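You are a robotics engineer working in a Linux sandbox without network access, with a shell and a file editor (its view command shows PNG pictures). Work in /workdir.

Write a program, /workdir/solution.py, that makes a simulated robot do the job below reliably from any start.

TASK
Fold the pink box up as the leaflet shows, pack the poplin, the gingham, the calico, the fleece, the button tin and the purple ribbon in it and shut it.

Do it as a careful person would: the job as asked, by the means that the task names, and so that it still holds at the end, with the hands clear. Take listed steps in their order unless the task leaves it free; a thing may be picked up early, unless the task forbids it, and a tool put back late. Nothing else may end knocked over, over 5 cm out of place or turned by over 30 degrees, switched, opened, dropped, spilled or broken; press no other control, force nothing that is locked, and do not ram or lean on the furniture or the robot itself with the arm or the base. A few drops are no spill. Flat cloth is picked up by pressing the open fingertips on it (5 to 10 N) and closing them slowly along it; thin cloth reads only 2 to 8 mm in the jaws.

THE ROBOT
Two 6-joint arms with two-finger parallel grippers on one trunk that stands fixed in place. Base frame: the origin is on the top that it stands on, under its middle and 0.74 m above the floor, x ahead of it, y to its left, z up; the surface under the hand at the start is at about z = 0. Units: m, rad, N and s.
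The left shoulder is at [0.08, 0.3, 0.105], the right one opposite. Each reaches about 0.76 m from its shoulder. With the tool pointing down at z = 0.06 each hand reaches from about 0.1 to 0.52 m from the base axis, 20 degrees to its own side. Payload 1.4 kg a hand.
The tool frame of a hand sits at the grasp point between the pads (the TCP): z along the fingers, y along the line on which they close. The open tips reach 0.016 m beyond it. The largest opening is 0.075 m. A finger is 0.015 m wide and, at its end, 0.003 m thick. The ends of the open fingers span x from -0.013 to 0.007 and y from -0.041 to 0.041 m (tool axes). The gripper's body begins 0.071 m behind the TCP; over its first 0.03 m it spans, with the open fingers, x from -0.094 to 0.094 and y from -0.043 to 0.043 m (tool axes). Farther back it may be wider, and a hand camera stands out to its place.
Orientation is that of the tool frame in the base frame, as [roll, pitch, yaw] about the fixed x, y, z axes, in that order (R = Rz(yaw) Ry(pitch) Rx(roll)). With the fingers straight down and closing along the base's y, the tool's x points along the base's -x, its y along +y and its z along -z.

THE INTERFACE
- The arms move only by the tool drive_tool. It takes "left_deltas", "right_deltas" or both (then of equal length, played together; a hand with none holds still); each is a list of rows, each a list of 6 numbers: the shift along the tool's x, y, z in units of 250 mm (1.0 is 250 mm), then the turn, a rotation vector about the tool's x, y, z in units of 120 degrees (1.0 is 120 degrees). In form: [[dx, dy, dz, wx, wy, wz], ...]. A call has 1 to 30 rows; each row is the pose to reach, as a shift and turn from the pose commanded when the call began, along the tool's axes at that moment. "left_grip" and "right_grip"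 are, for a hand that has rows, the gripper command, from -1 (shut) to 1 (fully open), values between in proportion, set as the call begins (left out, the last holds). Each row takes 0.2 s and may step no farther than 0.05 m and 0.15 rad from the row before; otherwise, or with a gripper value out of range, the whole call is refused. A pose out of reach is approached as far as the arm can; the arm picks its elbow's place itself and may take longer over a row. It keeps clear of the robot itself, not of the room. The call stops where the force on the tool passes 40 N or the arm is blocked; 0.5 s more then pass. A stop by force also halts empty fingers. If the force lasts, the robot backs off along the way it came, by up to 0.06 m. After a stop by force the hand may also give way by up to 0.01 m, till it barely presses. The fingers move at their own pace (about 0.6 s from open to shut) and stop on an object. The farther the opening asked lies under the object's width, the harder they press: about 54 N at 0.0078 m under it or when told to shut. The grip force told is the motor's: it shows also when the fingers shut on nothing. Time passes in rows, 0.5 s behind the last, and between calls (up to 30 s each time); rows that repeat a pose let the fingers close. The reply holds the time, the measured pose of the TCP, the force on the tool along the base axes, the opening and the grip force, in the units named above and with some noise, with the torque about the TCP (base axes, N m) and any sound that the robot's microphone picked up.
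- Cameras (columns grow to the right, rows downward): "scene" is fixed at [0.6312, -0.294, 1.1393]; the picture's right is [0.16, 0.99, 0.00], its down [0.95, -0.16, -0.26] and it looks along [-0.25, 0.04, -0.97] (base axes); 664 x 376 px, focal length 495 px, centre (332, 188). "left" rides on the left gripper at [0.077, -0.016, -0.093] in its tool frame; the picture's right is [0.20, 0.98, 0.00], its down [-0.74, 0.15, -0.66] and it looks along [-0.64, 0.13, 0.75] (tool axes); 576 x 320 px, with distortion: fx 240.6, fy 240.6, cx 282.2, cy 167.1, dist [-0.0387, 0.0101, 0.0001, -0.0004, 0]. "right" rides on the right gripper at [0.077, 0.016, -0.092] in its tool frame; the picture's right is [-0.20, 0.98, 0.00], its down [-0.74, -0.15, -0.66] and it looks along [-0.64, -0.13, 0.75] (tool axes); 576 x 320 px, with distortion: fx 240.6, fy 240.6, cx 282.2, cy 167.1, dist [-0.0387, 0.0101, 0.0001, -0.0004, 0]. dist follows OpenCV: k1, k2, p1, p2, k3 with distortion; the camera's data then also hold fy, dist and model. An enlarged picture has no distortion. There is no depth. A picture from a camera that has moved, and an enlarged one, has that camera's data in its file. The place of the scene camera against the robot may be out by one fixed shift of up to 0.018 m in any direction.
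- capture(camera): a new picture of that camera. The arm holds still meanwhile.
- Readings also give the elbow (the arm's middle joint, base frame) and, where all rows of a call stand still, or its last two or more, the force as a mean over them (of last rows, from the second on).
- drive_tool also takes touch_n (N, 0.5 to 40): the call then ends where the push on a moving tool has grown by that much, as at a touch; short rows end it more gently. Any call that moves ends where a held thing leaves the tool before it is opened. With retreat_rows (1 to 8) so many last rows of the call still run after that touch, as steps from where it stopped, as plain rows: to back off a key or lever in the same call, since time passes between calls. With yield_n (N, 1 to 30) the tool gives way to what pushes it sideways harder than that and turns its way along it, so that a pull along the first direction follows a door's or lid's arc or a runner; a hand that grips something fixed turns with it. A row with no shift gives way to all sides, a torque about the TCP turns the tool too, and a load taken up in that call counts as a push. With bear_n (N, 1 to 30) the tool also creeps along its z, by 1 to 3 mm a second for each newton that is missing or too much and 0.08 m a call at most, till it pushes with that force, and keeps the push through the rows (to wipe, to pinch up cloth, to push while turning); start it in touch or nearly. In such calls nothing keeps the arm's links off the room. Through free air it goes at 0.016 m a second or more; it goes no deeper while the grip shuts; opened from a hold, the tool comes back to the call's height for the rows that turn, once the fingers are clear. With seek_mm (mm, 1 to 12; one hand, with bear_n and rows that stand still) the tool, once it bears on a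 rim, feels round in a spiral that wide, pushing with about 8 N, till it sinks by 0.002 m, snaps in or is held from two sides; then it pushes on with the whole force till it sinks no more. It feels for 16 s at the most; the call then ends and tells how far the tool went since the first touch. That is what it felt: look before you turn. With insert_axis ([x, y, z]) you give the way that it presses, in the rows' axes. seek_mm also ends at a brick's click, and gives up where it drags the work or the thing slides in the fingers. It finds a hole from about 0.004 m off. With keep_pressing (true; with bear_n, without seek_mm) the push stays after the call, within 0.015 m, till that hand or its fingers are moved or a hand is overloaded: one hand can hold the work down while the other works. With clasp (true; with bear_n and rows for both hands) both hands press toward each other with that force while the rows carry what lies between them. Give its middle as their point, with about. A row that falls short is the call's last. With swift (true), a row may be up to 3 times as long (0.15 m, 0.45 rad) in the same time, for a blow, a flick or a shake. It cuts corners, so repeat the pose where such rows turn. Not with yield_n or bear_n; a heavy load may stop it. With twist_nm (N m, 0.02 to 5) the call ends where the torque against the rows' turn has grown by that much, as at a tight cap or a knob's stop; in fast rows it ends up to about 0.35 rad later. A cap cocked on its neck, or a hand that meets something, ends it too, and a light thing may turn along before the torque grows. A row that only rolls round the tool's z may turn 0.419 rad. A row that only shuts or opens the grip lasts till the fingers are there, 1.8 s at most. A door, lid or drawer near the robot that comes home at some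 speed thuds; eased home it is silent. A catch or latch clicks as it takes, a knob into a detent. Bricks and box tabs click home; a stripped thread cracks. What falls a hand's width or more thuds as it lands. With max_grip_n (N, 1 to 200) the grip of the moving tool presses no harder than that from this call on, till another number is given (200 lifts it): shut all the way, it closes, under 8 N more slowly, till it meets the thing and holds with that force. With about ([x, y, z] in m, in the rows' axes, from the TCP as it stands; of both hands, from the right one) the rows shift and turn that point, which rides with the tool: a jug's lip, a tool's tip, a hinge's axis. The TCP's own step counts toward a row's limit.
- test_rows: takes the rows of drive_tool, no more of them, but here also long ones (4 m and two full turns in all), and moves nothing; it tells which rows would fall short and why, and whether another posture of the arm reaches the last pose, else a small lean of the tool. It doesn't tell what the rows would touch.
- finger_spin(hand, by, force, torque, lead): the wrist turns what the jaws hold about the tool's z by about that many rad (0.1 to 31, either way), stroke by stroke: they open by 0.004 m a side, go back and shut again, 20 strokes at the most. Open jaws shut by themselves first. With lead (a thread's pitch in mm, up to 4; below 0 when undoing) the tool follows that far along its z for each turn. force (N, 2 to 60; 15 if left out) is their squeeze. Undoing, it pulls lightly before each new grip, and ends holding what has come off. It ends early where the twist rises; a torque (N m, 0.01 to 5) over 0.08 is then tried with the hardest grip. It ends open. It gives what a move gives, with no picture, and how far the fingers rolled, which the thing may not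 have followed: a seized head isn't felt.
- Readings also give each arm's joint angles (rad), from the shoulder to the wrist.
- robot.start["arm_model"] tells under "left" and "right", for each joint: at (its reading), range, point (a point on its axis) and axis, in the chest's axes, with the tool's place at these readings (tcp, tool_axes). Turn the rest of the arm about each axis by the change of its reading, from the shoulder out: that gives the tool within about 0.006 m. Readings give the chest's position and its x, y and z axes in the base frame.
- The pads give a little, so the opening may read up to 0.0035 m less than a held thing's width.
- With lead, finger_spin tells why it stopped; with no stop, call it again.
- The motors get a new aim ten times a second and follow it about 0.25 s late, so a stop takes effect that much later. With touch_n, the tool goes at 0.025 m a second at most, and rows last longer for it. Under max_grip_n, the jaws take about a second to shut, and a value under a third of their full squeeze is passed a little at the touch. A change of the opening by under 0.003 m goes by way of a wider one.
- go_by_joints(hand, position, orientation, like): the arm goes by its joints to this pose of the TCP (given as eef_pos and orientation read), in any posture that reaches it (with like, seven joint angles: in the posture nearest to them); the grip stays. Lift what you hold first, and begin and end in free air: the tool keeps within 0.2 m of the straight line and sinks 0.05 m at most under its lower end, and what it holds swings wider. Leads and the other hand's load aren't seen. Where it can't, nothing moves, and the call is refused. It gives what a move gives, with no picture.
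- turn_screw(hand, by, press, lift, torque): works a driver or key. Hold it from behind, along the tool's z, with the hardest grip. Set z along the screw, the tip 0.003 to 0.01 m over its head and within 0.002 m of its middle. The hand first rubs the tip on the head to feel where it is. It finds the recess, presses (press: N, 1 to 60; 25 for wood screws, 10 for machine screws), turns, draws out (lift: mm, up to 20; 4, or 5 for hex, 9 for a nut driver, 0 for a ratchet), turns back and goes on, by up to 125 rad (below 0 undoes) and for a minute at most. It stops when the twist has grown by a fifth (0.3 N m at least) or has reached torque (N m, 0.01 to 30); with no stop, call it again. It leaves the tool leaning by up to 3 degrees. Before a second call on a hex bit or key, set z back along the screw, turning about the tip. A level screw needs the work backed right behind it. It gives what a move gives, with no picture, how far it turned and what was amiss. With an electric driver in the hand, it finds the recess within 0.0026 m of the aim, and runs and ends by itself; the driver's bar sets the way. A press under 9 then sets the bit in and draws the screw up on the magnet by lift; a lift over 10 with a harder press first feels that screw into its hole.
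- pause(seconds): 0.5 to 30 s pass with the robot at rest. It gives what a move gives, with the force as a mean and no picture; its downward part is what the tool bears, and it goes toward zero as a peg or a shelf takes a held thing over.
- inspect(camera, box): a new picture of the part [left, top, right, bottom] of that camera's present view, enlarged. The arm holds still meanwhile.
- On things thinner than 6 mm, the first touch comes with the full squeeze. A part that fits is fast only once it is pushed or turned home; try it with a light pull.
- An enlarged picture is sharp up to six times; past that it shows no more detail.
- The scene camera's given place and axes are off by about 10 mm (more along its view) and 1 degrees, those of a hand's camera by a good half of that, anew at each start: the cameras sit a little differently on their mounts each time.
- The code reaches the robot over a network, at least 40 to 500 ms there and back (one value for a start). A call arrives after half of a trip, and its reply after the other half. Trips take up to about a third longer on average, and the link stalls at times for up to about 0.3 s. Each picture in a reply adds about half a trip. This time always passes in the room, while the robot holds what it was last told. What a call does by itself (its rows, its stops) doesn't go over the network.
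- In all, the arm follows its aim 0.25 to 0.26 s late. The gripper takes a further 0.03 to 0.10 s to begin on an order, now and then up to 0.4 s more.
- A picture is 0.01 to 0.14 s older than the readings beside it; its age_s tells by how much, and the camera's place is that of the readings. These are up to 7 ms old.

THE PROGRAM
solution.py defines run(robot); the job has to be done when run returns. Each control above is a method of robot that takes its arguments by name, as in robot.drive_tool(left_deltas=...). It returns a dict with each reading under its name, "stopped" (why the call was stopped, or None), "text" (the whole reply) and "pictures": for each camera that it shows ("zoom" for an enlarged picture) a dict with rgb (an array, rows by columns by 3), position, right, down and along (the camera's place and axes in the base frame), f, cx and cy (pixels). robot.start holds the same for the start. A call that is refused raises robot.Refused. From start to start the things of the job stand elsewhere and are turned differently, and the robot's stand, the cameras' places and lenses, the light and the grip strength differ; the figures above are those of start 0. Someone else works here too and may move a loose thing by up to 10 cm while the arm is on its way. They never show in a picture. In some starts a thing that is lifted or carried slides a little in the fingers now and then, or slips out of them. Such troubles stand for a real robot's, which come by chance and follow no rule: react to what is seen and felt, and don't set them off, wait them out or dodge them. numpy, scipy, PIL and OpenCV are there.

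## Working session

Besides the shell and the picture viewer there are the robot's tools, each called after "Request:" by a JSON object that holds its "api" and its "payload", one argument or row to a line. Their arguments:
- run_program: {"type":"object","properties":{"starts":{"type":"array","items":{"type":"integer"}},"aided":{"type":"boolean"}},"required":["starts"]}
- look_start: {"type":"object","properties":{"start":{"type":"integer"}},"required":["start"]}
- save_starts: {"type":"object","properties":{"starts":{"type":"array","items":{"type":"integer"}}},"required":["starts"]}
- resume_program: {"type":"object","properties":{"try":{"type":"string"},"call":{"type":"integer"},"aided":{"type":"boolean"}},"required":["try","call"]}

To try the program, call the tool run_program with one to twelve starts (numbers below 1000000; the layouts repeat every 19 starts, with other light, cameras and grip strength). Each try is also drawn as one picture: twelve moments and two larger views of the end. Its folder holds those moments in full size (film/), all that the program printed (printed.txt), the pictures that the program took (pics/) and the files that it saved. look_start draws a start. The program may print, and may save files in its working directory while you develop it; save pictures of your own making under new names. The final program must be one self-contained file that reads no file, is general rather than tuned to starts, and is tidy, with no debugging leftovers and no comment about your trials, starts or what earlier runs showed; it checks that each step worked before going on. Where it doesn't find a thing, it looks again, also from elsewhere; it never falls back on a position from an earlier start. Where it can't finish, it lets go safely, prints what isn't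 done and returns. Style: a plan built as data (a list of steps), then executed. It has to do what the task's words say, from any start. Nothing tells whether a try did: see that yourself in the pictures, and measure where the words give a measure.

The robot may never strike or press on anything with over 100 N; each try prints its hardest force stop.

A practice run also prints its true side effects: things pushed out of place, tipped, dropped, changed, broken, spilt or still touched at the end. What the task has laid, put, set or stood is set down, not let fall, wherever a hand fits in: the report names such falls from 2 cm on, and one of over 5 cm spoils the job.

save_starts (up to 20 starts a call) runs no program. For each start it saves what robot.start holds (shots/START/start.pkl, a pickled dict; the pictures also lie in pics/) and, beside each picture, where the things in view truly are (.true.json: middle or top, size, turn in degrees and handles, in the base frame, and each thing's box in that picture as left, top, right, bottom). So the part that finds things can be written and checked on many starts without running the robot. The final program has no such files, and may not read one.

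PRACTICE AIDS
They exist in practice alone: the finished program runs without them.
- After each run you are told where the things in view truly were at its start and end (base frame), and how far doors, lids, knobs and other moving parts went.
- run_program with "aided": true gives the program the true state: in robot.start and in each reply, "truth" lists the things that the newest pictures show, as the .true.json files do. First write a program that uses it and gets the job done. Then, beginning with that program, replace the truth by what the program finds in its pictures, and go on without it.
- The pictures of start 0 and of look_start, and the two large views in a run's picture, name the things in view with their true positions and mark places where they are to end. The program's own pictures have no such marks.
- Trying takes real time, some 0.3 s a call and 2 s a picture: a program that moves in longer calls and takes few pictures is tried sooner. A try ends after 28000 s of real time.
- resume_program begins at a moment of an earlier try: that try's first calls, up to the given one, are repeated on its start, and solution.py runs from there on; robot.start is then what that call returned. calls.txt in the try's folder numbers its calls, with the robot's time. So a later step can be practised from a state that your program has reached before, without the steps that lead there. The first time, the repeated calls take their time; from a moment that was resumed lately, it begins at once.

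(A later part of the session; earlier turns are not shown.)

Request:
{"api": "run_program", "payload": {
  "starts": [47,111,116,120,121,122,124,126,128,129,131,132],
  "aided": true
}}

```text
start 47: the program ran to its end; ended at 2514 s after 1107 calls; force stops 0; side effects: kit box lid is still touched; picture: runs/102_start47/film.png
truly, at the start (base frame, m): pink box middle [0.255, -0.36, 0.002], turned 170.0 degrees; poplin middle [0.14, 0.035, 0.016], turned 10.0 degrees; pink box inside top [0.255, -0.362, 0.003], turned 170.0 degrees; gingham middle [0.251, 0.047, 0.016], turned 5.0 degrees; calico middle [0.149, -0.042, 0.016], turned 4.0 degrees; fleece middle [0.261, -0.03, 0.016], turned 9.0 degrees; button tin middle [0.165, -0.119, 0.017], turned 7.0 degrees; purple ribbon middle [0.264, -0.107, 0.017], turned 7.0 degrees; pink box left front ear middle [0.39, -0.29, 0.002], turned to 0.0 degrees (shut 90.0, open 0.0); pink box left side middle [0.375, -0.381, 0.002], turned to 0.0 degrees (shut 90.0, open 0.0); pink box front wall middle [0.271, -0.27, 0.002], turned to -0.0 degrees (shut 90.0, open 0.0); pink box wall top middle [0.275, -0.247, 0.002], turned to -0.0 degrees (shut 90.0, open 0.0); pink box inner wall middle [0.278, -0.225, 0.002], turned to 0.0 degrees (shut 90.0, open 0.0); pink box left back ear middle [0.359, -0.47, 0.002], turned to 0.0 degrees (shut 90.0, open 0.0); pink box back wall middle [0.24, -0.45, 0.002], turned to -0.0 degrees (shut 90.0, open 0.0); pink box right front ear middle [0.152, -0.248, 0.002], turned to 0.0 degrees (shut 90.0, open 0.0)
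truly, at the end (base frame, m): pink box middle [0.294, -0.261, 0.002], turned -92.0 degrees; poplin middle [0.302, -0.318, 0.011], turned 180.0 degrees; gingham middle [0.302, -0.318, 0.027], turned -2.0 degrees; calico middle [0.304, -0.264, 0.011], turned -1.0 degrees; fleece middle [0.302, -0.263, 0.027], turned -7.0 degrees; button tin middle [0.275, -0.202, 0.012], turned 30.0 degrees; purple ribbon middle [0.337, -0.209, 0.012], turned -27.0 degrees; pink box right lid wing middle [0.304, -0.366, 0.08], turned to 54.4 degrees (shut 90.0, open 0.0); pink box left lid wing middle [0.313, -0.153, 0.082], turned to 37.0 degrees (shut 90.0, open 0.0); pink box right side middle [0.291, -0.362, 0.021], turned to 88.8 degrees (shut 90.0, open 0.0); pink box lid middle [0.317, -0.261, 0.087], turned to 45.6 degrees (shut 90.0, open 0.0); pink box lid flap middle [0.259, -0.259, 0.122], turned to 89.1 degrees (shut 90.0, open 0.0); pink box left side middle [0.298, -0.159, 0.021], turned to 88.8 degrees (shut 90.0, open 0.0); pink box right front ear middle [0.223, -0.336, 0.021], turned to 89.5 degrees (shut 90.0, open 0.0); pink box left front ear middle [0.229, -0.18, 0.021], turned to 89.5 degrees (shut 90.0, open 0.0); pink box wall top middle [0.226, -0.258, 0.041], turned to 88.5 degrees (shut 90.0, open 0.0)
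truly, parts that move: pink box left front ear turns from 90 (shut) to 0 (open) degrees: 0 at the start, -29.3 to 151.8 on the way, 89.5 at the end; pink box left side turns from 90 (shut) to 0 (open) degrees: 0 at the start, 0 to 148.4 on the way, 88.8 at the end; pink box front wall turns from 90 (shut) to 0 (open) degrees: -0 at the start, -0.5 to 90.8 on the way, 89.2 at the end; pink box wall top turns from 90 (shut) to 0 (open) degrees: -0 at the start, -0 to 98.3 on the way, 88.5 at the end; pink box inner wall turns from 90 (shut) to 0 (open) degrees: 0 at the start, 0 to 108.7 on the way, 90.5 at the end; pink box left back ear turns from 90 (shut) to 0 (open) degrees: 0 at the start, -30 to 151.6 on the way, 90.3 at the end; pink box back wall turns from 90 (shut) to 0 (open) degrees: -0 at the start, -1.3 to 90.7 on the way, 90.6 at the end; pink box right front ear turns from 90 (shut) to 0 (open) degrees: 0 at the start, -29.6 to 150.6 on the way, 89.5 at the end

start 111: the program ran to its end; ended at 1443 s after 776 calls; force stops 0; side effects: none; picture: runs/102_start111/film.png
truly, at the start (base frame, m): pink box middle [0.267, -0.214, 0.002], turned 83.0 degrees; poplin middle [0.356, 0.011, 0.016], turned 158.0 degrees; pink box inside top [0.265, -0.214, 0.003], turned 83.0 degrees; gingham middle [0.255, 0.059, 0.016], turned 153.0 degrees; calico middle [0.389, 0.081, 0.016], turned 152.0 degrees; fleece middle [0.288, 0.13, 0.016], turned 157.0 degrees; button tin middle [0.416, 0.155, 0.017], turned 155.0 degrees; pink box inner wall middle [0.402, -0.231, 0.002], turned to 0.0 degrees (shut 90.0, open 0.0); pink box wall top middle [0.38, -0.228, 0.002], turned to -0.0 degrees (shut 90.0, open 0.0); pink box left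 front ear middle [0.344, -0.345, 0.002], turned to 0.0 degrees (shut 90.0, open 0.0); pink box front wall middle [0.357, -0.225, 0.002], turned to -0.0 degrees (shut 90.0, open 0.0); pink box left side middle [0.252, -0.334, 0.002], turned to 0.0 degrees (shut 90.0, open 0.0); goods board middle [0.338, 0.105, 0.004], turned 155.0 degrees; pink box right front ear middle [0.374, -0.105, 0.002], turned to 0.0 degrees (shut 90.0, open 0.0); pink box right side middle [0.282, -0.093, 0.002], turned to 0.0 degrees (shut 90.0, open 0.0); pink box left back ear middle [0.162, -0.322, 0.002], turned to 0.0 degrees (shut 90.0, open 0.0)
truly, at the end (base frame, m): pink box middle [0.283, -0.188, 0.002], turned -86.0 degrees; poplin middle [0.288, -0.188, 0.011], turned 4.0 degrees; pink box inside top [0.284, -0.187, 0.003], turned -86.0 degrees; gingham middle [0.289, -0.188, 0.027], turned 5.0 degrees; calico middle [0.287, -0.13, 0.011], turned -175.0 degrees; fleece middle [0.28, -0.132, 0.027], turned 3.0 degrees; pink box right lid wing middle [0.291, -0.285, 0.025], turned to 87.0 degrees (shut 90.0, open 0.0); pink box right side middle [0.289, -0.289, 0.021], turned to 89.0 degrees (shut 90.0, open 0.0); pink box wall top middle [0.214, -0.192, 0.041], turned to 82.1 degrees (shut 90.0, open 0.0); pink box lid middle [0.287, -0.187, 0.039], turned to 90.6 degrees (shut 90.0, open 0.0); pink box lid flap middle [0.221, -0.192, 0.022], turned to 89.8 degrees (shut 90.0, open 0.0); pink box inner wall middle [0.218, -0.192, 0.022], turned to 96.7 degrees (shut 90.0, open 0.0); pink box front wall middle [0.211, -0.192, 0.021], turned to 89.3 degrees (shut 90.0, open 0.0); pink box back wall middle [0.354, -0.183, 0.021], turned to 90.6 degrees (shut 90.0, open 0.0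); pink box left front ear middle [0.21, -0.115, 0.021], turned to 89.5 degrees (shut 90.0, open 0.0); pink box left lid wing middle [0.279, -0.09, 0.025], turned to 86.9 degrees (shut 90.0, open 0.0)
truly, parts that move: pink box inner wall turns from 90 (shut) to 0 (open) degrees: 0 at the start, 0 to 107.7 on the way, 96.7 at the end; pink box wall top turns from 90 (shut) to 0 (open) degrees: -0 at the start, -0 to 98.4 on the way, 82.1 at the end; pink box left front ear turns from 90 (shut) to 0 (open) degrees: 0 at the start, -29.3 to 151.4 on the way, 89.5 at the end; pink box front wall turns from 90 (shut) to 0 (open) degrees: -0 at the start, -0.5 to 90.9 on the way, 89.3 at the end; pink box left side turns from 90 (shut) to 0 (open) degrees: 0 at the start, 0 to 148.4 on the way, 89 at the end; pink box right front ear turns from 90 (shut) to 0 (open) degrees: 0 at the start, -29.8 to 150.9 on the way, 89.5 at the end; pink box right side turns from 90 (shut) to 0 (open) degrees: 0 at the start, 0 to 148.5 on the way, 89 at the end; pink box left back ear turns from 90 (shut) to 0 (open) degrees: 0 at the start, -30 to 127.9 on the way, 80.2 at the end

start 116: the program ran to its end; ended at 1732 s after 857 calls; force stops 0; side effects: none; picture: runs/102_start116/film.png
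truly, at the start (base frame, m): pink box middle [0.333, -0.275, 0.002], turned -151.0 degrees; poplin middle [0.353, 0.139, 0.016], turned -77.0 degrees; gingham middle [0.372, 0.029, 0.016], turned -82.0 degrees; calico middle [0.276, 0.125, 0.016], turned -83.0 degrees; fleece middle [0.295, 0.015, 0.016], turned -78.0 degrees; button tin middle [0.2, 0.105, 0.017], turned -80.0 degrees; purple ribbon middle [0.218, 0.007, 0.017], turned -80.0 degrees; pink box back wall middle [0.376, -0.355, 0.002], turned to -0.0 degrees (shut 90.0, open 0.0); pink box left back ear middle [0.482, -0.297, 0.002], turned to 0.0 degrees (shut 90.0, open 0.0); pink box left side middle [0.439, -0.217, 0.002], turned to 0.0 degrees (shut 90.0, open 0.0); pink box lid middle [0.417, -0.43, 0.002], turned to 0.0 degrees (shut 90.0, open 0.0); pink box left lid wing middle [0.516, -0.379, 0.002], turned to 0.0 degrees (shut 90.0, open 0.0); pink box front wall middle [0.289, -0.194, 0.002], turned to -0.0 degrees (shut 90.0, open 0.0); pink box left front ear middle [0.395, -0.136, 0.002], turned to 0.0 degrees (shut 90.0, open 0.0); pink box right back ear middle [0.27, -0.412, 0.002], turned to 0.0 degrees (shut 90.0, open 0.0); pink box right side middle [0.226, -0.333, 0.002], turned to 0.0 degrees (shut 90.0, open 0.0)
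truly, at the end (base frame, m): pink box middle [0.29, -0.175, 0.002], turned -84.0 degrees; poplin middle [0.289, -0.119, 0.011], turned -176.0 degrees; pink box inside top [0.292, -0.175, 0.003], turned -84.0 degrees; gingham middle [0.291, -0.116, 0.027], turned -175.0 degrees; pink box right lid wing middle [0.302, -0.272, 0.024], turned to 87.0 degrees (shut 90.0, open 0.0); pink box right side middle [0.3, -0.276, 0.021], turned to 89.1 degrees (shut 90.0, open 0.0); pink box wall top middle [0.222, -0.182, 0.041], turned to 87.5 degrees (shut 90.0, open 0.0); pink box lid middle [0.294, -0.174, 0.039], turned to 90.8 degrees (shut 90.0, open 0.0); pink box lid flap middle [0.229, -0.181, 0.022], turned to 89.6 degrees (shut 90.0, open 0.0); pink box inner wall middle [0.226, -0.181, 0.022], turned to 91.4 degrees (shut 90.0, open 0.0); pink box front wall middle [0.218, -0.182, 0.021], turned to 89.2 degrees (shut 90.0, open 0.0); pink box back wall middle [0.361, -0.168, 0.021], turned to 90.6 degrees (shut 90.0, open 0.0); pink box left front ear middle [0.214, -0.105, 0.021], turned to 89.5 degrees (shut 90.0, open 0.0); pink box left lid wing middle [0.282, -0.077, 0.024], turned to 87.0 degrees (shut 90.0, open 0.0); pink box left side middle [0.28, -0.074, 0.021], turned to 89.1 degrees (shut 90.0, open 0.0); goods board middle [0.286, 0.071, 0.004], turned -80.0 degrees
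truly, parts that move: pink box back wall turns from 90 (shut) to 0 (open) degrees: -0 at the start, -1.2 to 90.7 on the way, 90.6 at the end; pink box left back ear turns from 90 (shut) to 0 (open) degrees: 0 at the start, -28.5 to 151.6 on the way, 90.1 at the end; pink box left side turns from 90 (shut) to 0 (open) degrees: 0 at the start, -0.1 to 148 on the way, 89.1 at the end; pink box lid turns from 90 (shut) to 0 (open) degrees: 0 at the start, -0.7 to 90.8 on the way, 90.8 at the end; pink box left lid wing turns from 90 (shut) to 0 (open) degrees: 0 at the start, 0 to 94 on the way, 87 at the end; pink box front wall turns from 90 (shut) to 0 (open) degrees: -0 at the start, -0.3 to 90.8 on the way, 89.2 at the end; pink box left front ear turns from 90 (shut) to 0 (open) degrees: 0 at the start, -27.8 to 152.3 on the way, 89.5 at the end; pink box right back ear turns from 90 (shut) to 0 (open) degrees: 0 at the start, -28.8 to 150.4 on the way, 90 at the end

start 120: the program ran to its end; ended at 1418 s after 774 calls; force stops 0; side effects: none; picture: runs/102_start120/film.png
truly, at the start (base frame, m): pink box middle [0.216, -0.185, 0.002], turned 174.0 degrees; poplin middle [0.204, 0.159, 0.016], turned 40.0 degrees; pink box inside top [0.216, -0.186, 0.003], turned 174.0 degrees; gingham middle [0.294, 0.226, 0.016], turned 35.0 degrees; calico middle [0.251, 0.097, 0.016], turned 34.0 degrees; fleece middle [0.341, 0.164, 0.016], turned 39.0 degrees; button tin middle [0.303, 0.038, 0.017], turned 37.0 degrees; purple ribbon middle [0.383, 0.099, 0.017], turned 37.0 degrees; pink box left back ear middle [0.327, -0.288, 0.002], turned to 0.0 degrees (shut 90.0, open 0.0); pink box left side middle [0.337, -0.198, 0.002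], turned to 0.0 degrees (shut 90.0, open 0.0); pink box left lid wing middle [0.308, -0.376, 0.002], turned to 0.0 degrees (shut 90.0, open 0.0); goods board middle [0.296, 0.131, 0.004], turned 37.0 degrees; pink box back wall middle [0.206, -0.276, 0.002], turned to -0.0 degrees (shut 90.0, open 0.0); pink box left front ear middle [0.346, -0.106, 0.002], turned to 0.0 degrees (shut 90.0, open 0.0); pink box lid middle [0.197, -0.361, 0.002], turned to 0.0 degrees (shut 90.0, open 0.0); pink box lid flap middle [0.188, -0.442, 0.002], turned to 0.0 degrees (shut 90.0, open 0.0)
truly, at the end (base frame, m): pink box middle [0.298, -0.178, 0.002], turned -88.0 degrees; poplin middle [0.305, -0.176, 0.011], turned 5.0 degrees; pink box inside top [0.3, -0.178, 0.003], turned -88.0 degrees; gingham middle [0.299, -0.12, 0.011], turned 1.0 degrees; fleece middle [0.298, -0.119, 0.027], turned 4.0 degrees; pink box right lid wing middle [0.304, -0.275, 0.025], turned to 86.9 degrees (shut 90.0, open 0.0); pink box right side middle [0.302, -0.28, 0.021], turned to 89.0 degrees (shut 90.0, open 0.0); pink box right front ear middle [0.233, -0.258, 0.021], turned to 89.5 degrees (shut 90.0, open 0.0); pink box wall top middle [0.229, -0.181, 0.041], turned to 88.3 degrees (shut 90.0, open 0.0); pink box lid middle [0.302, -0.178, 0.039], turned to 90.3 degrees (shut 90.0, open 0.0); pink box lid flap middle [0.236, -0.18, 0.023], turned to 90.1 degrees (shut 90.0, open 0.0); pink box inner wall middle [0.233, -0.18, 0.022], turned to 90.6 degrees (shut 90.0, open 0.0); pink box front wall middle [0.226, -0.181, 0.021], turned to 89.2 degrees (shut 90.0, open 0.0); pink box back wall middle [0.369, -0.175, 0.021], turned to 90.6 degrees (shut 90.0, open 0.0); pink box left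 front ear middle [0.226, -0.103, 0.021], turned to 89.5 degrees (shut 90.0, open 0.0); pink box left lid wing middle [0.296, -0.08, 0.025], turned to 86.9 degrees (shut 90.0, open 0.0)
truly, parts that move: pink box left back ear turns from 90 (shut) to 0 (open) degrees: 0 at the start, -31.1 to 151.4 on the way, 90.1 at the end; pink box left side turns from 90 (shut) to 0 (open) degrees: 0 at the start, -0.1 to 148.6 on the way, 89 at the end; pink box left lid wing turns from 90 (shut) to 0 (open) degrees: 0 at the start, 0 to 107.3 on the way, 86.9 at the end; pink box back wall turns from 90 (shut) to 0 (open) degrees: -0 at the start, -1.5 to 90.7 on the way, 90.6 at the end; pink box left front ear turns from 90 (shut) to 0 (open) degrees: 0 at the start, -30.4 to 151.9 on the way, 89.5 at the end; pink box lid turns from 90 (shut) to 0 (open) degrees: 0 at the start, -1.2 to 90.3 on the way, 90.3 at the end; pink box lid flap turns from 90 (shut) to 0 (open) degrees: 0 at the start, 0 to 149.3 on the way, 90.1 at the end; pink box right lid wing turns from 90 (shut) to 0 (open) degrees: 0 at the start, 0 to 93.7 on the way, 86.9 at the end

start 121: the program ran to its end; ended at 1530 s after 822 calls; force stops 0; side effects: none; picture: runs/102_start121/film.png
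truly, at the start (base frame, m): pink box middle [0.293, -0.303, 0.002], turned -157.0 degrees; poplin middle [0.285, 0.23, 0.016], turned -27.0 degrees; gingham middle [0.382, 0.173, 0.016], turned -32.0 degrees; calico middle [0.246, 0.162, 0.016], turned -33.0 degrees; fleece middle [0.343, 0.106, 0.016], turned -28.0 degrees; button tin middle [0.213, 0.091, 0.017], turned -30.0 degrees; purple ribbon middle [0.299, 0.042, 0.017], turned -30.0 degrees; pink box left side middle [0.405, -0.256, 0.002], turned to 0.0 degrees (shut 90.0, open 0.0); pink box left back ear middle [0.439, -0.339, 0.002], turned to 0.0 degrees (shut 90.0, open 0.0); pink box back wall middle [0.328, -0.387, 0.002], turned to -0.0 degrees (shut 90.0, open 0.0); pink box left front ear middle [0.369, -0.171, 0.002], turned to 0.0 degrees (shut 90.0, open 0.0); pink box left lid wing middle [0.465, -0.425, 0.002], turned to 0.0 degrees (shut 90.0, open 0.0); pink box front wall middle [0.258, -0.218, 0.002], turned to -0.0 degrees (shut 90.0, open 0.0); pink box lid middle [0.361, -0.466, 0.002], turned to 0.0 degrees (shut 90.0, open 0.0); pink box wall top middle [0.249, -0.197, 0.002], turned to -0.0 degrees (shut 90.0, open 0.0); goods board middle [0.295, 0.134, 0.004], turned -30.0 degrees
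truly, at the end (base frame, m): pink box middle [0.311, -0.179, 0.002], turned -91.0 degrees; poplin middle [0.319, -0.116, 0.011], turned -179.0 degrees; pink box inside top [0.313, -0.179, 0.003], turned -91.0 degrees; gingham middle [0.316, -0.117, 0.027], turned 177.0 degrees; calico middle [0.32, -0.177, 0.011], turned -3.0 degrees; pink box right lid wing middle [0.312, -0.277, 0.024], turned to 86.9 degrees (shut 90.0, open 0.0); pink box right side middle [0.31, -0.281, 0.021], turned to 89.0 degrees (shut 90.0, open 0.0); pink box wall top middle [0.243, -0.178, 0.041], turned to 88.9 degrees (shut 90.0, open 0.0); pink box lid middle [0.316, -0.179, 0.039], turned to 90.7 degrees (shut 90.0, open 0.0); pink box lid flap middle [0.25, -0.178, 0.022], turned to 89.7 degrees (shut 90.0, open 0.0); pink box inner wall middle [0.246, -0.178, 0.022], turned to 90.0 degrees (shut 90.0, open 0.0); pink box front wall middle [0.239, -0.178, 0.021], turned to 89.2 degrees (shut 90.0, open 0.0); pink box back wall middle [0.383, -0.18, 0.021], turned to 90.6 degrees (shut 90.0, open 0.0); pink box left front ear middle [0.244, -0.101, 0.021], turned to 89.5 degrees (shut 90.0, open 0.0); pink box left lid wing middle [0.315, -0.081, 0.024], turned to 87.0 degrees (shut 90.0, open 0.0); pink box left side middle [0.312, -0.077, 0.021], turned to 89.1 degrees (shut 90.0, open 0.0)
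truly, parts that move: pink box left side turns from 90 (shut) to 0 (open) degrees: 0 at the start, 0 to 148.7 on the way, 89.1 at the end; pink box left back ear turns from 90 (shut) to 0 (open) degrees: 0 at the start, -31.7 to 151.4 on the way, 89.3 at the end; pink box back wall turns from 90 (shut) to 0 (open) degrees: -0 at the start, -1.3 to 90.7 on the way, 90.6 at the end; pink box left front ear turns from 90 (shut) to 0 (open) degrees: 0 at the start, -31 to 151.8 on the way, 89.5 at the end; pink box left lid wing turns from 90 (shut) to 0 (open) degrees: 0 at the start, 0 to 100.3 on the way, 87 at the end; pink box front wall turns from 90 (shut) to 0 (open) degrees: -0 at the start, -0.5 to 89.9 on the way, 89.2 at the end; pink box lid turns from 90 (shut) to 0 (open) degrees: 0 at the start, -1.2 to 90.7 on the way, 90.7 at the end; pink box wall top turns from 90 (shut) to 0 (open) degrees: -0 at the start, -0 to 98.2 on the way, 88.9 at the end

start 122: the program ran to its end; ended at 1655 s after 786 calls; force stops 0; side effects: none; picture: runs/102_start122/film.png
truly, at the start (base frame, m): pink box middle [0.258, -0.328, 0.002], turned -157.0 degrees; poplin middle [0.27, 0.071, 0.016], turned 113.0 degrees; gingham middle [0.232, 0.177, 0.016], turned 108.0 degrees; calico middle [0.343, 0.098, 0.016], turned 107.0 degrees; fleece middle [0.305, 0.204, 0.016], turned 112.0 degrees; button tin middle [0.414, 0.13, 0.017], turned 110.0 degrees; purple ribbon middle [0.38, 0.224, 0.017], turned 110.0 degrees; pink box left side middle [0.369, -0.28, 0.002], turned to 0.0 degrees (shut 90.0, open 0.0); pink box left back ear middle [0.405, -0.363, 0.002], turned to 0.0 degrees (shut 90.0, open 0.0); pink box left front ear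 middle [0.333, -0.195, 0.002], turned to 0.0 degrees (shut 90.0, open 0.0); pink box back wall middle [0.294, -0.412, 0.002], turned to -0.0 degrees (shut 90.0, open 0.0); pink box left lid wing middle [0.432, -0.449, 0.002], turned to 0.0 degrees (shut 90.0, open 0.0); goods board middle [0.324, 0.151, 0.004], turned 110.0 degrees; pink box front wall middle [0.222, -0.244, 0.002], turned to -0.0 degrees (shut 90.0, open 0.0); pink box wall top middle [0.213, -0.223, 0.002], turned to -0.0 degrees (shut 90.0, open 0.0); pink box lid middle [0.328, -0.491, 0.002], turned to 0.0 degrees (shut 90.0, open 0.0)
truly, at the end (base frame, m): pink box middle [0.315, -0.169, 0.002], turned -88.0 degrees; pink box inside top [0.317, -0.169, 0.003], turned -88.0 degrees; button tin middle [0.294, -0.111, 0.012], turned 74.0 degrees; pink box right lid wing middle [0.321, -0.267, 0.024], turned to 87.0 degrees (shut 90.0, open 0.0); pink box right side middle [0.319, -0.271, 0.021], turned to 89.1 degrees (shut 90.0, open 0.0); pink box right front ear middle [0.25, -0.249, 0.021], turned to 89.5 degrees (shut 90.0, open 0.0); pink box wall top middle [0.247, -0.171, 0.041], turned to 89.3 degrees (shut 90.0, open 0.0); pink box lid middle [0.32, -0.169, 0.039], turned to 90.9 degrees (shut 90.0, open 0.0); pink box lid flap middle [0.254, -0.171, 0.022], turned to 89.5 degrees (shut 90.0, open 0.0); pink box inner wall middle [0.251, -0.171, 0.022], turned to 89.7 degrees (shut 90.0, open 0.0); pink box front wall middle [0.244, -0.172, 0.021], turned to 89.2 degrees (shut 90.0, open 0.0); pink box back wall middle [0.387, -0.167, 0.021], turned to 90.6 degrees (shut 90.0, open 0.0); pink box left front ear middle [0.244, -0.094, 0.021], turned to 89.5 degrees (shut 90.0, open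 0.0); goods board middle [0.324, 0.151, 0.004], turned 110.0 degrees; pink box left lid wing middle [0.315, -0.071, 0.024], turned to 87.0 degrees (shut 90.0, open 0.0); pink box left side middle [0.312, -0.067, 0.021], turned to 89.1 degrees (shut 90.0, open 0.0)
truly, parts that move: pink box left side turns from 90 (shut) to 0 (open) degrees: 0 at the start, -0.1 to 148.5 on the way, 89.1 at the end; pink box left back ear turns from 90 (shut) to 0 (open) degrees: 0 at the start, -30.8 to 151.9 on the way, 82.6 at the end; pink box left front ear turns from 90 (shut) to 0 (open) degrees: 0 at the start, -30.1 to 152.5 on the way, 89.5 at the end; pink box back wall turns from 90 (shut) to 0 (open) degrees: -0 at the start, -1.3 to 90.7 on the way, 90.6 at the end; pink box left lid wing turns from 90 (shut) to 0 (open) degrees: 0 at the start, 0 to 96.8 on the way, 87 at the end; pink box front wall turns from 90 (shut) to 0 (open) degrees: -0 at the start, -0.5 to 90 on the way, 89.2 at the end; pink box wall top turns from 90 (shut) to 0 (open) degrees: -0 at the start, -0.1 to 98 on the way, 89.3 at the end; pink box lid turns from 90 (shut) to 0 (open) degrees: 0 at the start, -0.9 to 90.9 on the way, 90.9 at the end

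start 124: the program ran to its end; ended at 1490 s after 754 calls; force stops 0; side effects: none; picture: runs/102_start124/film.png
truly, at the start (base frame, m): pink box middle [0.371, -0.375, 0.002], turned -161.0 degrees; poplin middle [0.372, 0.08, 0.016], turned -107.0 degrees; pink box inside top [0.371, -0.376, 0.003], turned -161.0 degrees; gingham middle [0.333, -0.025, 0.016], turned -112.0 degrees; calico middle [0.298, 0.107, 0.016], turned -113.0 degrees; fleece middle [0.259, 0.002, 0.016], turned -108.0 degrees; button tin middle [0.223, 0.128, 0.017], turned -110.0 degrees; purple ribbon middle [0.189, 0.034, 0.017], turned -110.0 degrees; pink box front wall middle [0.341, -0.288, 0.002], turned to -0.0 degrees (shut 90.0, open 0.0); pink box wall top middle [0.334, -0.267, 0.002], turned to -0.0 degrees (shut 90.0, open 0.0); pink box left front ear middle [0.455, -0.248, 0.002], turned to 0.0 degrees (shut 90.0, open 0.0); pink box inner wall middle [0.327, -0.246, 0.002], turned to 0.0 degrees (shut 90.0, open 0.0); pink box left side middle [0.485, -0.336, 0.002], turned to 0.0 degrees (shut 90.0, open 0.0); pink box back wall middle [0.4, -0.461, 0.002], turned to -0.0 degrees (shut 90.0, open 0.0); pink box left back ear middle [0.514, -0.421, 0.002], turned to 0.0 degrees (shut 90.0, open 0.0); pink box right side middle [0.256, -0.414, 0.002], turned to 0.0 degrees (shut 90.0, open 0.0)
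truly, at the end (base frame, m): pink box middle [0.298, -0.202, 0.002], turned -89.0 degrees; poplin middle [0.303, -0.145, 0.011], turned -180.0 degrees; pink box inside top [0.3, -0.202, 0.003], turned -89.0 degrees; gingham middle [0.303, -0.144, 0.027], turned -178.0 degrees; calico middle [0.306, -0.202, 0.011], turned -180.0 degrees; fleece middle [0.303, -0.2, 0.027], turned 178.0 degrees; pink box right lid wing middle [0.302, -0.3, 0.025], turned to 86.9 degrees (shut 90.0, open 0.0); pink box right side middle [0.3, -0.304, 0.021], turned to 89.0 degrees (shut 90.0, open 0.0); pink box wall top middle [0.23, -0.203, 0.041], turned to 88.6 degrees (shut 90.0, open 0.0); pink box lid middle [0.303, -0.202, 0.039], turned to 90.5 degrees (shut 90.0, open 0.0); pink box lid flap middle [0.237, -0.203, 0.023], turned to 89.9 degrees (shut 90.0, open 0.0); pink box inner wall middle [0.234, -0.203, 0.022], turned to 90.3 degrees (shut 90.0, open 0.0); pink box front wall middle [0.226, -0.203, 0.021], turned to 89.2 degrees (shut 90.0, open 0.0); pink box back wall middle [0.37, -0.202, 0.021], turned to 90.6 degrees (shut 90.0, open 0.0); pink box left front ear middle [0.229, -0.126, 0.021], turned to 89.5 degrees (shut 90.0, open 0.0); pink box left lid wing middle [0.3, -0.105, 0.025], turned to 86.9 degrees (shut 90.0, open 0.0)
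truly, parts that move: pink box front wall turns from 90 (shut) to 0 (open) degrees: -0 at the start, -0.2 to 90.8 on the way, 89.2 at the end; pink box wall top turns from 90 (shut) to 0 (open) degrees: -0 at the start, -0.1 to 98.6 on the way, 88.6 at the end; pink box left front ear turns from 90 (shut) to 0 (open) degrees: 0 at the start, -28.8 to 151.5 on the way, 89.5 at the end; pink box inner wall turns from 90 (shut) to 0 (open) degrees: 0 at the start, 0 to 108.9 on the way, 90.3 at the end; pink box left side turns from 90 (shut) to 0 (open) degrees: 0 at the start, 0 to 148.3 on the way, 89 at the end; pink box back wall turns from 90 (shut) to 0 (open) degrees: -0 at the start, -1.3 to 90.7 on the way, 90.6 at the end; pink box left back ear turns from 90 (shut) to 0 (open) degrees: 0 at the start, -29.5 to 151 on the way, 89.1 at the end; pink box right side turns from 90 (shut) to 0 (open) degrees: 0 at the start, -0.1 to 147.9 on the way, 89 at the end

start 126: the program ran to its end; ended at 1411 s after 743 calls; force stops 0; side effects: none; picture: runs/102_start126/film.png
truly, at the start (base frame, m): pink box middle [0.339, -0.307, 0.002], turned 81.0 degrees; poplin middle [0.307, -0.052, 0.016], turned -152.0 degrees; pink box inside top [0.337, -0.307, 0.003], turned 81.0 degrees; gingham middle [0.205, -0.098, 0.016], turned -157.0 degrees; calico middle [0.275, 0.018, 0.016], turned -158.0 degrees; fleece middle [0.173, -0.027, 0.016], turned -153.0 degrees; button tin middle [0.237, 0.087, 0.017], turned -155.0 degrees; purple ribbon middle [0.146, 0.045, 0.017], turned -155.0 degrees; pink box front wall middle [0.429, -0.322, 0.002], turned to -0.0 degrees (shut 90.0, open 0.0); pink box wall top middle [0.452, -0.325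, 0.002], turned to -0.0 degrees (shut 90.0, open 0.0); pink box inner wall middle [0.474, -0.329, 0.002], turned to 0.0 degrees (shut 90.0, open 0.0); pink box right front ear middle [0.45, -0.203, 0.002], turned to 0.0 degrees (shut 90.0, open 0.0); pink box right side middle [0.359, -0.187, 0.002], turned to 0.0 degrees (shut 90.0, open 0.0); pink box left front ear middle [0.411, -0.441, 0.002], turned to 0.0 degrees (shut 90.0, open 0.0); pink box back wall middle [0.249, -0.292, 0.002], turned to -0.0 degrees (shut 90.0, open 0.0); pink box left side middle [0.32, -0.427, 0.002], turned to 0.0 degrees (shut 90.0, open 0.0)
truly, at the end (base frame, m): pink box middle [0.297, -0.246, 0.002], turned -86.0 degrees; poplin middle [0.302, -0.187, 0.011], turned -177.0 degrees; pink box inside top [0.299, -0.246, 0.003], turned -86.0 degrees; gingham middle [0.303, -0.187, 0.027], turned -176.0 degrees; calico middle [0.308, -0.243, 0.011], turned -176.0 degrees; fleece middle [0.306, -0.243, 0.027], turned -178.0 degrees; pink box left lid wing middle [0.294, -0.148, 0.024], turned to 87.0 degrees (shut 90.0, open 0.0); pink box left side middle [0.291, -0.144, 0.021], turned to 89.1 degrees (shut 90.0, open 0.0); pink box lid middle [0.302, -0.245, 0.039], turned to 90.9 degrees (shut 90.0, open 0.0); pink box left front ear middle [0.224, -0.173, 0.021], turned to 89.5 degrees (shut 90.0, open 0.0); pink box wall top middle [0.229, -0.25, 0.041], turned to 88.8 degrees (shut 90.0, open 0.0); pink box lid flap middle [0.236, -0.25, 0.022], turned to 89.5 degrees (shut 90.0, open 0.0); pink box inner wall middle [0.233, -0.25, 0.022], turned to 90.2 degrees (shut 90.0, open 0.0); pink box front wall middle [0.226, -0.25, 0.021], turned to 89.2 degrees (shut 90.0,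 open 0.0); pink box back wall middle [0.368, -0.241, 0.021], turned to 90.6 degrees (shut 90.0, open 0.0); goods board middle [0.224, -0.005, 0.004], turned -155.0 degrees
truly, parts that move: pink box front wall turns from 90 (shut) to 0 (open) degrees: -0 at the start, -0.1 to 90.4 on the way, 89.2 at the end; pink box wall top turns from 90 (shut) to 0 (open) degrees: -0 at the start, -0 to 98 on the way, 88.8 at the end; pink box inner wall turns from 90 (shut) to 0 (open) degrees: 0 at the start, 0 to 107.8 on the way, 90.2 at the end; pink box right front ear turns from 90 (shut) to 0 (open) degrees: 0 at the start, -33.8 to 150.3 on the way, 89.5 at the end; pink box right side turns from 90 (shut) to 0 (open) degrees: 0 at the start, 0 to 149.3 on the way, 89.1 at the end; pink box left front ear turns from 90 (shut) to 0 (open) degrees: 0 at the start, -29.1 to 151.6 on the way, 89.5 at the end; pink box back wall turns from 90 (shut) to 0 (open) degrees: -0 at the start, -2.4 to 90.7 on the way, 90.6 at the end; pink box left side turns from 90 (shut) to 0 (open) degrees: 0 at the start, 0 to 148.3 on the way, 89.1 at the end

start 128: the program ran to its end; ended at 1449 s after 756 calls; force stops 0; side effects: none; picture: runs/102_start128/film.png
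truly, at the start (base frame, m): pink box middle [0.253, -0.203, 0.002], turned 67.0 degrees; poplin middle [0.42, 0.175, 0.016], turned -124.0 degrees; pink box inside top [0.251, -0.203, 0.003], turned 67.0 degrees; gingham middle [0.352, 0.086, 0.016], turned -129.0 degrees; calico middle [0.357, 0.222, 0.016], turned -130.0 degrees; fleece middle [0.29, 0.133, 0.016], turned -125.0 degrees; pink box inner wall middle [0.379, -0.256, 0.002], turned to 0.0 degrees (shut 90.0, open 0.0); pink box wall top middle [0.358, -0.247, 0.002], turned to -0.0 degrees (shut 90.0, open 0.0); pink box front wall middle [0.337, -0.239, 0.002], turned to -0.0 degrees (shut 90.0, open 0.0); pink box left front ear middle [0.291, -0.351, 0.002], turned to 0.0 degrees (shut 90.0, open 0.0); goods board middle [0.324, 0.177, 0.004], turned -127.0 degrees; pink box right front ear middle [0.385, -0.128, 0.002], turned to 0.0 degrees (shut 90.0, open 0.0); pink box left side middle [0.206, -0.315, 0.002], turned to 0.0 degrees (shut 90.0, open 0.0); pink box right side middle [0.3, -0.092, 0.002], turned to 0.0 degrees (shut 90.0, open 0.0); pink box back wall middle [0.169, -0.168, 0.002], turned to -0.0 degrees (shut 90.0, open 0.0); pink box left back ear middle [0.123, -0.28, 0.002], turned to 0.0 degrees (shut 90.0, open 0.0)
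truly, at the end (base frame, m): pink box middle [0.313, -0.175, 0.002], turned -88.0 degrees; poplin middle [0.313, -0.119, 0.011], turned -175.0 degrees; pink box inside top [0.314, -0.175, 0.003], turned -88.0 degrees; gingham middle [0.32, -0.174, 0.011], turned -179.0 degrees; calico middle [0.314, -0.117, 0.027], turned -180.0 degrees; fleece middle [0.322, -0.174, 0.027], turned -176.0 degrees; pink box right lid wing middle [0.318, -0.273, 0.024], turned to 87.0 degrees (shut 90.0, open 0.0); pink box right side middle [0.316, -0.277, 0.021], turned to 89.1 degrees (shut 90.0, open 0.0); pink box right front ear middle [0.247, -0.255, 0.021], turned to 89.5 degrees (shut 90.0, open 0.0); pink box wall top middle [0.244, -0.178, 0.041], turned to 88.3 degrees (shut 90.0, open 0.0); pink box lid middle [0.317, -0.175, 0.039], turned to 90.9 degrees (shut 90.0, open 0.0); pink box lid flap middle [0.251, -0.177, 0.022], turned to 89.5 degrees (shut 90.0, open 0.0); pink box front wall middle [0.241, -0.178, 0.021], turned to 89.2 degrees (shut 90.0, open 0.0); goods board middle [0.324, 0.177, 0.004], turned -127.0 degrees; pink box back wall middle [0.384, -0.173, 0.021], turned to 90.6 degrees (shut 90.0, open 0.0); pink box left front ear middle [0.242, -0.1, 0.021], turned to 89.5 degrees (shut 90.0, open 0.0)
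truly, parts that move: pink box inner wall turns from 90 (shut) to 0 (open) degrees: 0 at the start, 0 to 108.7 on the way, 90.6 at the end; pink box wall top turns from 90 (shut) to 0 (open) degrees: -0 at the start, -0 to 98.6 on the way, 88.3 at the end; pink box front wall turns from 90 (shut) to 0 (open) degrees: -0 at the start, -0.4 to 90 on the way, 89.2 at the end; pink box left front ear turns from 90 (shut) to 0 (open) degrees: 0 at the start, -28.3 to 151.8 on the way, 89.5 at the end; pink box right front ear turns from 90 (shut) to 0 (open) degrees: 0 at the start, -27.8 to 150.6 on the way, 89.5 at the end; pink box left side turns from 90 (shut) to 0 (open) degrees: 0 at the start, 0 to 148.2 on the way, 89.1 at the end; pink box right side turns from 90 (shut) to 0 (open) degrees: 0 at the start, 0 to 147.7 on the way, 89.1 at the end; pink box back wall turns from 90 (shut) to 0 (open) degrees: -0 at the start, -1.1 to 90.7 on the way, 90.6 at the end

start 129: the program ran to its end; ended at 1694 s after 841 calls; force stops 0; side effects: none; picture: runs/102_start129/film.png
truly, at the start (base frame, m): pink box middle [0.313, -0.298, 0.002], turned 84.0 degrees; poplin middle [0.279, 0.215, 0.016], turned -35.0 degrees; pink box inside top [0.311, -0.298, 0.003], turned 84.0 degrees; gingham middle [0.367, 0.146, 0.016], turned -40.0 degrees; calico middle [0.231, 0.153, 0.016], turned -41.0 degrees; fleece middle [0.32, 0.084, 0.016], turned -36.0 degrees; button tin middle [0.189, 0.087, 0.017], turned -38.0 degrees; purple ribbon middle [0.268, 0.026, 0.017], turned -38.0 degrees; pink box front wall middle [0.404, -0.308, 0.002], turned to -0.0 degrees (shut 90.0, open 0.0); pink box wall top middle [0.426, -0.311, 0.002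], turned to -0.0 degrees (shut 90.0, open 0.0); pink box inner wall middle [0.448, -0.313, 0.002], turned to 0.0 degrees (shut 90.0, open 0.0); pink box right front ear middle [0.418, -0.188, 0.002], turned to 0.0 degrees (shut 90.0, open 0.0); pink box left front ear middle [0.391, -0.429, 0.002], turned to 0.0 degrees (shut 90.0, open 0.0); pink box right side middle [0.326, -0.178, 0.002], turned to 0.0 degrees (shut 90.0, open 0.0); pink box left side middle [0.299, -0.418, 0.002], turned to 0.0 degrees (shut 90.0, open 0.0); pink box back wall middle [0.222, -0.288, 0.002], turned to -0.0 degrees (shut 90.0, open 0.0)
truly, at the end (base frame, m): pink box middle [0.296, -0.183, 0.002], turned -88.0 degrees; poplin middle [0.299, -0.123, 0.011], turned -175.0 degrees; pink box inside top [0.298, -0.183, 0.003], turned -88.0 degrees; gingham middle [0.298, -0.124, 0.027], turned -179.0 degrees; calico middle [0.303, -0.182, 0.011], turned 6.0 degrees; fleece middle [0.305, -0.183, 0.027], turned 3.0 degrees; pink box right lid wing middle [0.303, -0.281, 0.024], turned to 87.0 degrees (shut 90.0, open 0.0); pink box right side middle [0.3, -0.285, 0.021], turned to 89.2 degrees (shut 90.0, open 0.0); pink box wall top middle [0.228, -0.186, 0.041], turned to 89.9 degrees (shut 90.0, open 0.0); pink box lid middle [0.301, -0.183, 0.038], turned to 91.4 degrees (shut 90.0, open 0.0); pink box lid flap middle [0.235, -0.185, 0.02], turned to 89.2 degrees (shut 90.0, open 0.0); pink box front wall middle [0.225, -0.186, 0.021], turned to 89.2 degrees (shut 90.0, open 0.0); pink box back wall middle [0.368, -0.18, 0.021], turned to 90.6 degrees (shut 90.0, open 0.0); pink box left front ear middle [0.225, -0.108, 0.021], turned to 89.5 degrees (shut 90.0, open 0.0);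 pink box left lid wing middle [0.295, -0.085, 0.024], turned to 87.0 degrees (shut 90.0, open 0.0); pink box left side middle [0.293, -0.081, 0.021], turned to 89.2 degrees (shut 90.0, open 0.0)
truly, parts that move: pink box front wall turns from 90 (shut) to 0 (open) degrees: -0 at the start, -0.1 to 90 on the way, 89.2 at the end; pink box wall top turns from 90 (shut) to 0 (open) degrees: -0 at the start, -0 to 98.4 on the way, 89.9 at the end; pink box inner wall turns from 90 (shut) to 0 (open) degrees: 0 at the start, 0 to 107.8 on the way, 89 at the end; pink box right front ear turns from 90 (shut) to 0 (open) degrees: 0 at the start, -27.8 to 150.8 on the way, 89.5 at the end; pink box left front ear turns from 90 (shut) to 0 (open) degrees: 0 at the start, -30.2 to 152.4 on the way, 89.5 at the end; pink box right side turns from 90 (shut) to 0 (open) degrees: 0 at the start, 0 to 148 on the way, 89.2 at the end; pink box left side turns from 90 (shut) to 0 (open) degrees: 0 at the start, 0 to 148.6 on the way, 89.2 at the end; pink box back wall turns from 90 (shut) to 0 (open) degrees: -0 at the start, -1 to 90.7 on the way, 90.6 at the end

start 131: the program ran to its end; ended at 1570 s after 714 calls; force stops 0; side effects: none; picture: runs/102_start131/film.png
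truly, at the start (base frame, m): pink box middle [0.283, -0.278, 0.002], turned 77.0 degrees; poplin middle [0.399, 0.056, 0.016], turned -117.0 degrees; pink box inside top [0.281, -0.277, 0.003], turned 77.0 degrees; gingham middle [0.341, -0.04, 0.016], turned -122.0 degrees; calico middle [0.331, 0.095, 0.016], turned -123.0 degrees; fleece middle [0.274, -0.001, 0.016], turned -118.0 degrees; purple ribbon middle [0.21, 0.043, 0.017], turned -120.0 degrees; pink box wall top middle [0.394, -0.304, 0.002], turned to -0.0 degrees (shut 90.0, open 0.0); pink box inner wall middle [0.416, -0.309, 0.002], turned to 0.0 degrees (shut 90.0, open 0.0); pink box front wall middle [0.372, -0.298, 0.002], turned to -0.0 degrees (shut 90.0, open 0.0); pink box right front ear middle [0.4, -0.181, 0.002], turned to 0.0 degrees (shut 90.0, open 0.0); pink box left front ear middle [0.346, -0.416, 0.002], turned to 0.0 degrees (shut 90.0, open 0.0); pink box right side middle [0.31, -0.16, 0.002], turned to 0.0 degrees (shut 90.0, open 0.0); pink box left side middle [0.256, -0.396, 0.002], turned to 0.0 degrees (shut 90.0, open 0.0); pink box back wall middle [0.194, -0.257, 0.002], turned to -0.0 degrees (shut 90.0, open 0.0); pink box right back ear middle [0.222, -0.14, 0.002], turned to 0.0 degrees (shut 90.0, open 0.0)
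truly, at the end (base frame, m): pink box middle [0.294, -0.221, 0.002], turned -85.0 degrees; pink box inside top [0.296, -0.221, 0.003], turned -85.0 degrees; button tin middle [0.267, -0.165, 0.012], turned -152.0 degrees; purple ribbon middle [0.325, -0.16, 0.012], turned -88.0 degrees; pink box wall top middle [0.226, -0.227, 0.041], turned to 89.6 degrees (shut 90.0, open 0.0); pink box right lid wing middle [0.305, -0.318, 0.024], turned to 87.0 degrees (shut 90.0, open 0.0); pink box right side middle [0.303, -0.323, 0.021], turned to 89.1 degrees (shut 90.0, open 0.0); pink box lid middle [0.299, -0.221, 0.039], turned to 91.0 degrees (shut 90.0, open 0.0); pink box lid flap middle [0.233, -0.226, 0.021], turned to 89.4 degrees (shut 90.0, open 0.0); pink box inner wall middle [0.23, -0.226, 0.022], turned to 89.4 degrees (shut 90.0, open 0.0); pink box front wall middle [0.223, -0.227, 0.021], turned to 89.2 degrees (shut 90.0, open 0.0); pink box back wall middle [0.365, -0.215, 0.021], turned to 90.6 degrees (shut 90.0, open 0.0); pink box left front ear middle [0.22, -0.149, 0.021], turned to 89.5 degrees (shut 90.0, open 0.0); pink box left lid wing middle [0.289, -0.123, 0.024], turned to 87.0 degrees (shut 90.0, open 0.0); pink box left side middle [0.286, -0.12, 0.021], turned to 89.1 degrees (shut 90.0, open 0.0); goods board middle [0.303, 0.047, 0.004], turned -120.0 degrees
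truly, parts that move: pink box wall top turns from 90 (shut) to 0 (open) degrees: -0 at the start, -0 to 98.1 on the way, 89.6 at the end; pink box inner wall turns from 90 (shut) to 0 (open) degrees: 0 at the start, 0 to 108.4 on the way, 89.4 at the end; pink box front wall turns from 90 (shut) to 0 (open) degrees: -0 at the start, -0.1 to 89.9 on the way, 89.2 at the end; pink box right front ear turns from 90 (shut) to 0 (open) degrees: 0 at the start, -29 to 151.1 on the way, 89.5 at the end; pink box left front ear turns from 90 (shut) to 0 (open) degrees: 0 at the start, -28.4 to 151.6 on the way, 89.5 at the end; pink box right side turns from 90 (shut) to 0 (open) degrees: 0 at the start, 0 to 148.3 on the way, 89.1 at the end; pink box left side turns from 90 (shut) to 0 (open) degrees: 0 at the start, 0 to 148.2 on the way, 89.1 at the end; pink box back wall turns from 90 (shut) to 0 (open) degrees: -0 at the start, -1.1 to 90.7 on the way, 90.6 at the end

start 132: the program ran to its end; ended at 791 s after 432 calls; force stops 0; side effects: none; picture: runs/102_start132/film.png
truly, at the start (base frame, m): pink box middle [0.28, -0.251, 0.002], turned 114.0 degrees; poplin middle [0.216, 0.015, 0.016], turned 98.0 degrees; pink box inside top [0.278, -0.252, 0.003], turned 114.0 degrees; gingham middle [0.208, 0.127, 0.016], turned 93.0 degrees; calico middle [0.294, 0.022, 0.016], turned 92.0 degrees; fleece middle [0.285, 0.134, 0.016], turned 97.0 degrees; button tin middle [0.371, 0.034, 0.017], turned 95.0 degrees; purple ribbon middle [0.363, 0.134, 0.017], turned 95.0 degrees; pink box left front ear middle [0.413, -0.325, 0.002], turned to 0.0 degrees (shut 90.0, open 0.0); pink box front wall middle [0.363, -0.214, 0.002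], turned to -0.0 degrees (shut 90.0, open 0.0); pink box wall top middle [0.384, -0.205, 0.002], turned to -0.0 degrees (shut 90.0, open 0.0); pink box left side middle [0.328, -0.362, 0.002], turned to 0.0 degrees (shut 90.0, open 0.0); pink box inner wall middle [0.405, -0.196, 0.002], turned to 0.0 degrees (shut 90.0, open 0.0); pink box left back ear middle [0.245, -0.398, 0.002], turned to 0.0 degrees (shut 90.0, open 0.0); pink box back wall middle [0.196, -0.288, 0.002], turned to -0.0 degrees (shut 90.0, open 0.0); pink box right front ear middle [0.316, -0.103, 0.002], turned to 0.0 degrees (shut 90.0, open 0.0)
truly, at the end (base frame, m): pink box middle [0.362, -0.4, 0.002], turned -175.0 degrees; poplin middle [0.216, 0.015, 0.016], turned 98.0 degrees; pink box inside top [0.363, -0.401, 0.003], turned -175.0 degrees; gingham middle [0.208, 0.127, 0.016], turned 93.0 degrees; calico middle [0.294, 0.022, 0.016], turned 92.0 degrees; fleece middle [0.285, 0.134, 0.016], turned 97.0 degrees; button tin middle [0.371, 0.034, 0.017], turned 95.0 degrees; purple ribbon middle [0.363, 0.134, 0.017], turned 95.0 degrees; pink box inner wall middle [0.356, -0.318, 0.049], turned to 80.8 degrees (shut 90.0, open 0.0); pink box wall top middle [0.354, -0.303, 0.036], turned to 14.7 degrees (shut 90.0, open 0.0); pink box right front ear middle [0.279, -0.337, 0.022], turned to 88.8 degrees (shut 90.0, open 0.0); pink box front wall middle [0.355, -0.316, 0.017], turned to 52.3 degrees (shut 90.0, open 0.0); pink box right side middle [0.261, -0.408, 0.021], turned to 88.5 degrees (shut 90.0, open 0.0); pink box left front ear middle [0.434, -0.323, 0.021], turned to 85.9 degrees (shut 90.0, open 0.0); pink box left side middle [0.464, -0.391, 0.021], turned to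 88.8 degrees (shut 90.0, open 0.0); pink box right back ear middle [0.263, -0.498, 0.021], turned to -13.2 degrees (shut 90.0, open 0.0)
truly, parts that move: pink box left front ear turns from 90 (shut) to 0 (open) degrees: 0 at the start, -29.3 to 143 on the way, 85.9 at the end; pink box front wall turns from 90 (shut) to 0 (open) degrees: -0 at the start, -0.4 to 90.9 on the way, 52.3 at the end; pink box wall top turns from 90 (shut) to 0 (open) degrees: -0 at the start, -0.8 to 98.6 on the way, 14.7 at the end; pink box left side turns from 90 (shut) to 0 (open) degrees: 0 at the start, 0 to 148.4 on the way, 88.8 at the end; pink box inner wall turns from 90 (shut) to 0 (open) degrees: 0 at the start, 0 to 134.9 on the way, 80.8 at the end; pink box left back ear turns from 90 (shut) to 0 (open) degrees: 0 at the start, -30 to 0.4 on the way, -14.3 at the end; pink box back wall turns from 90 (shut) to 0 (open) degrees: -0 at the start, -1.2 to 0.7 on the way, 0 at the end; pink box right front ear turns from 90 (shut) to 0 (open) degrees: 0 at the start, -27.8 to 150.2 on the way, 88.8 at the end
```

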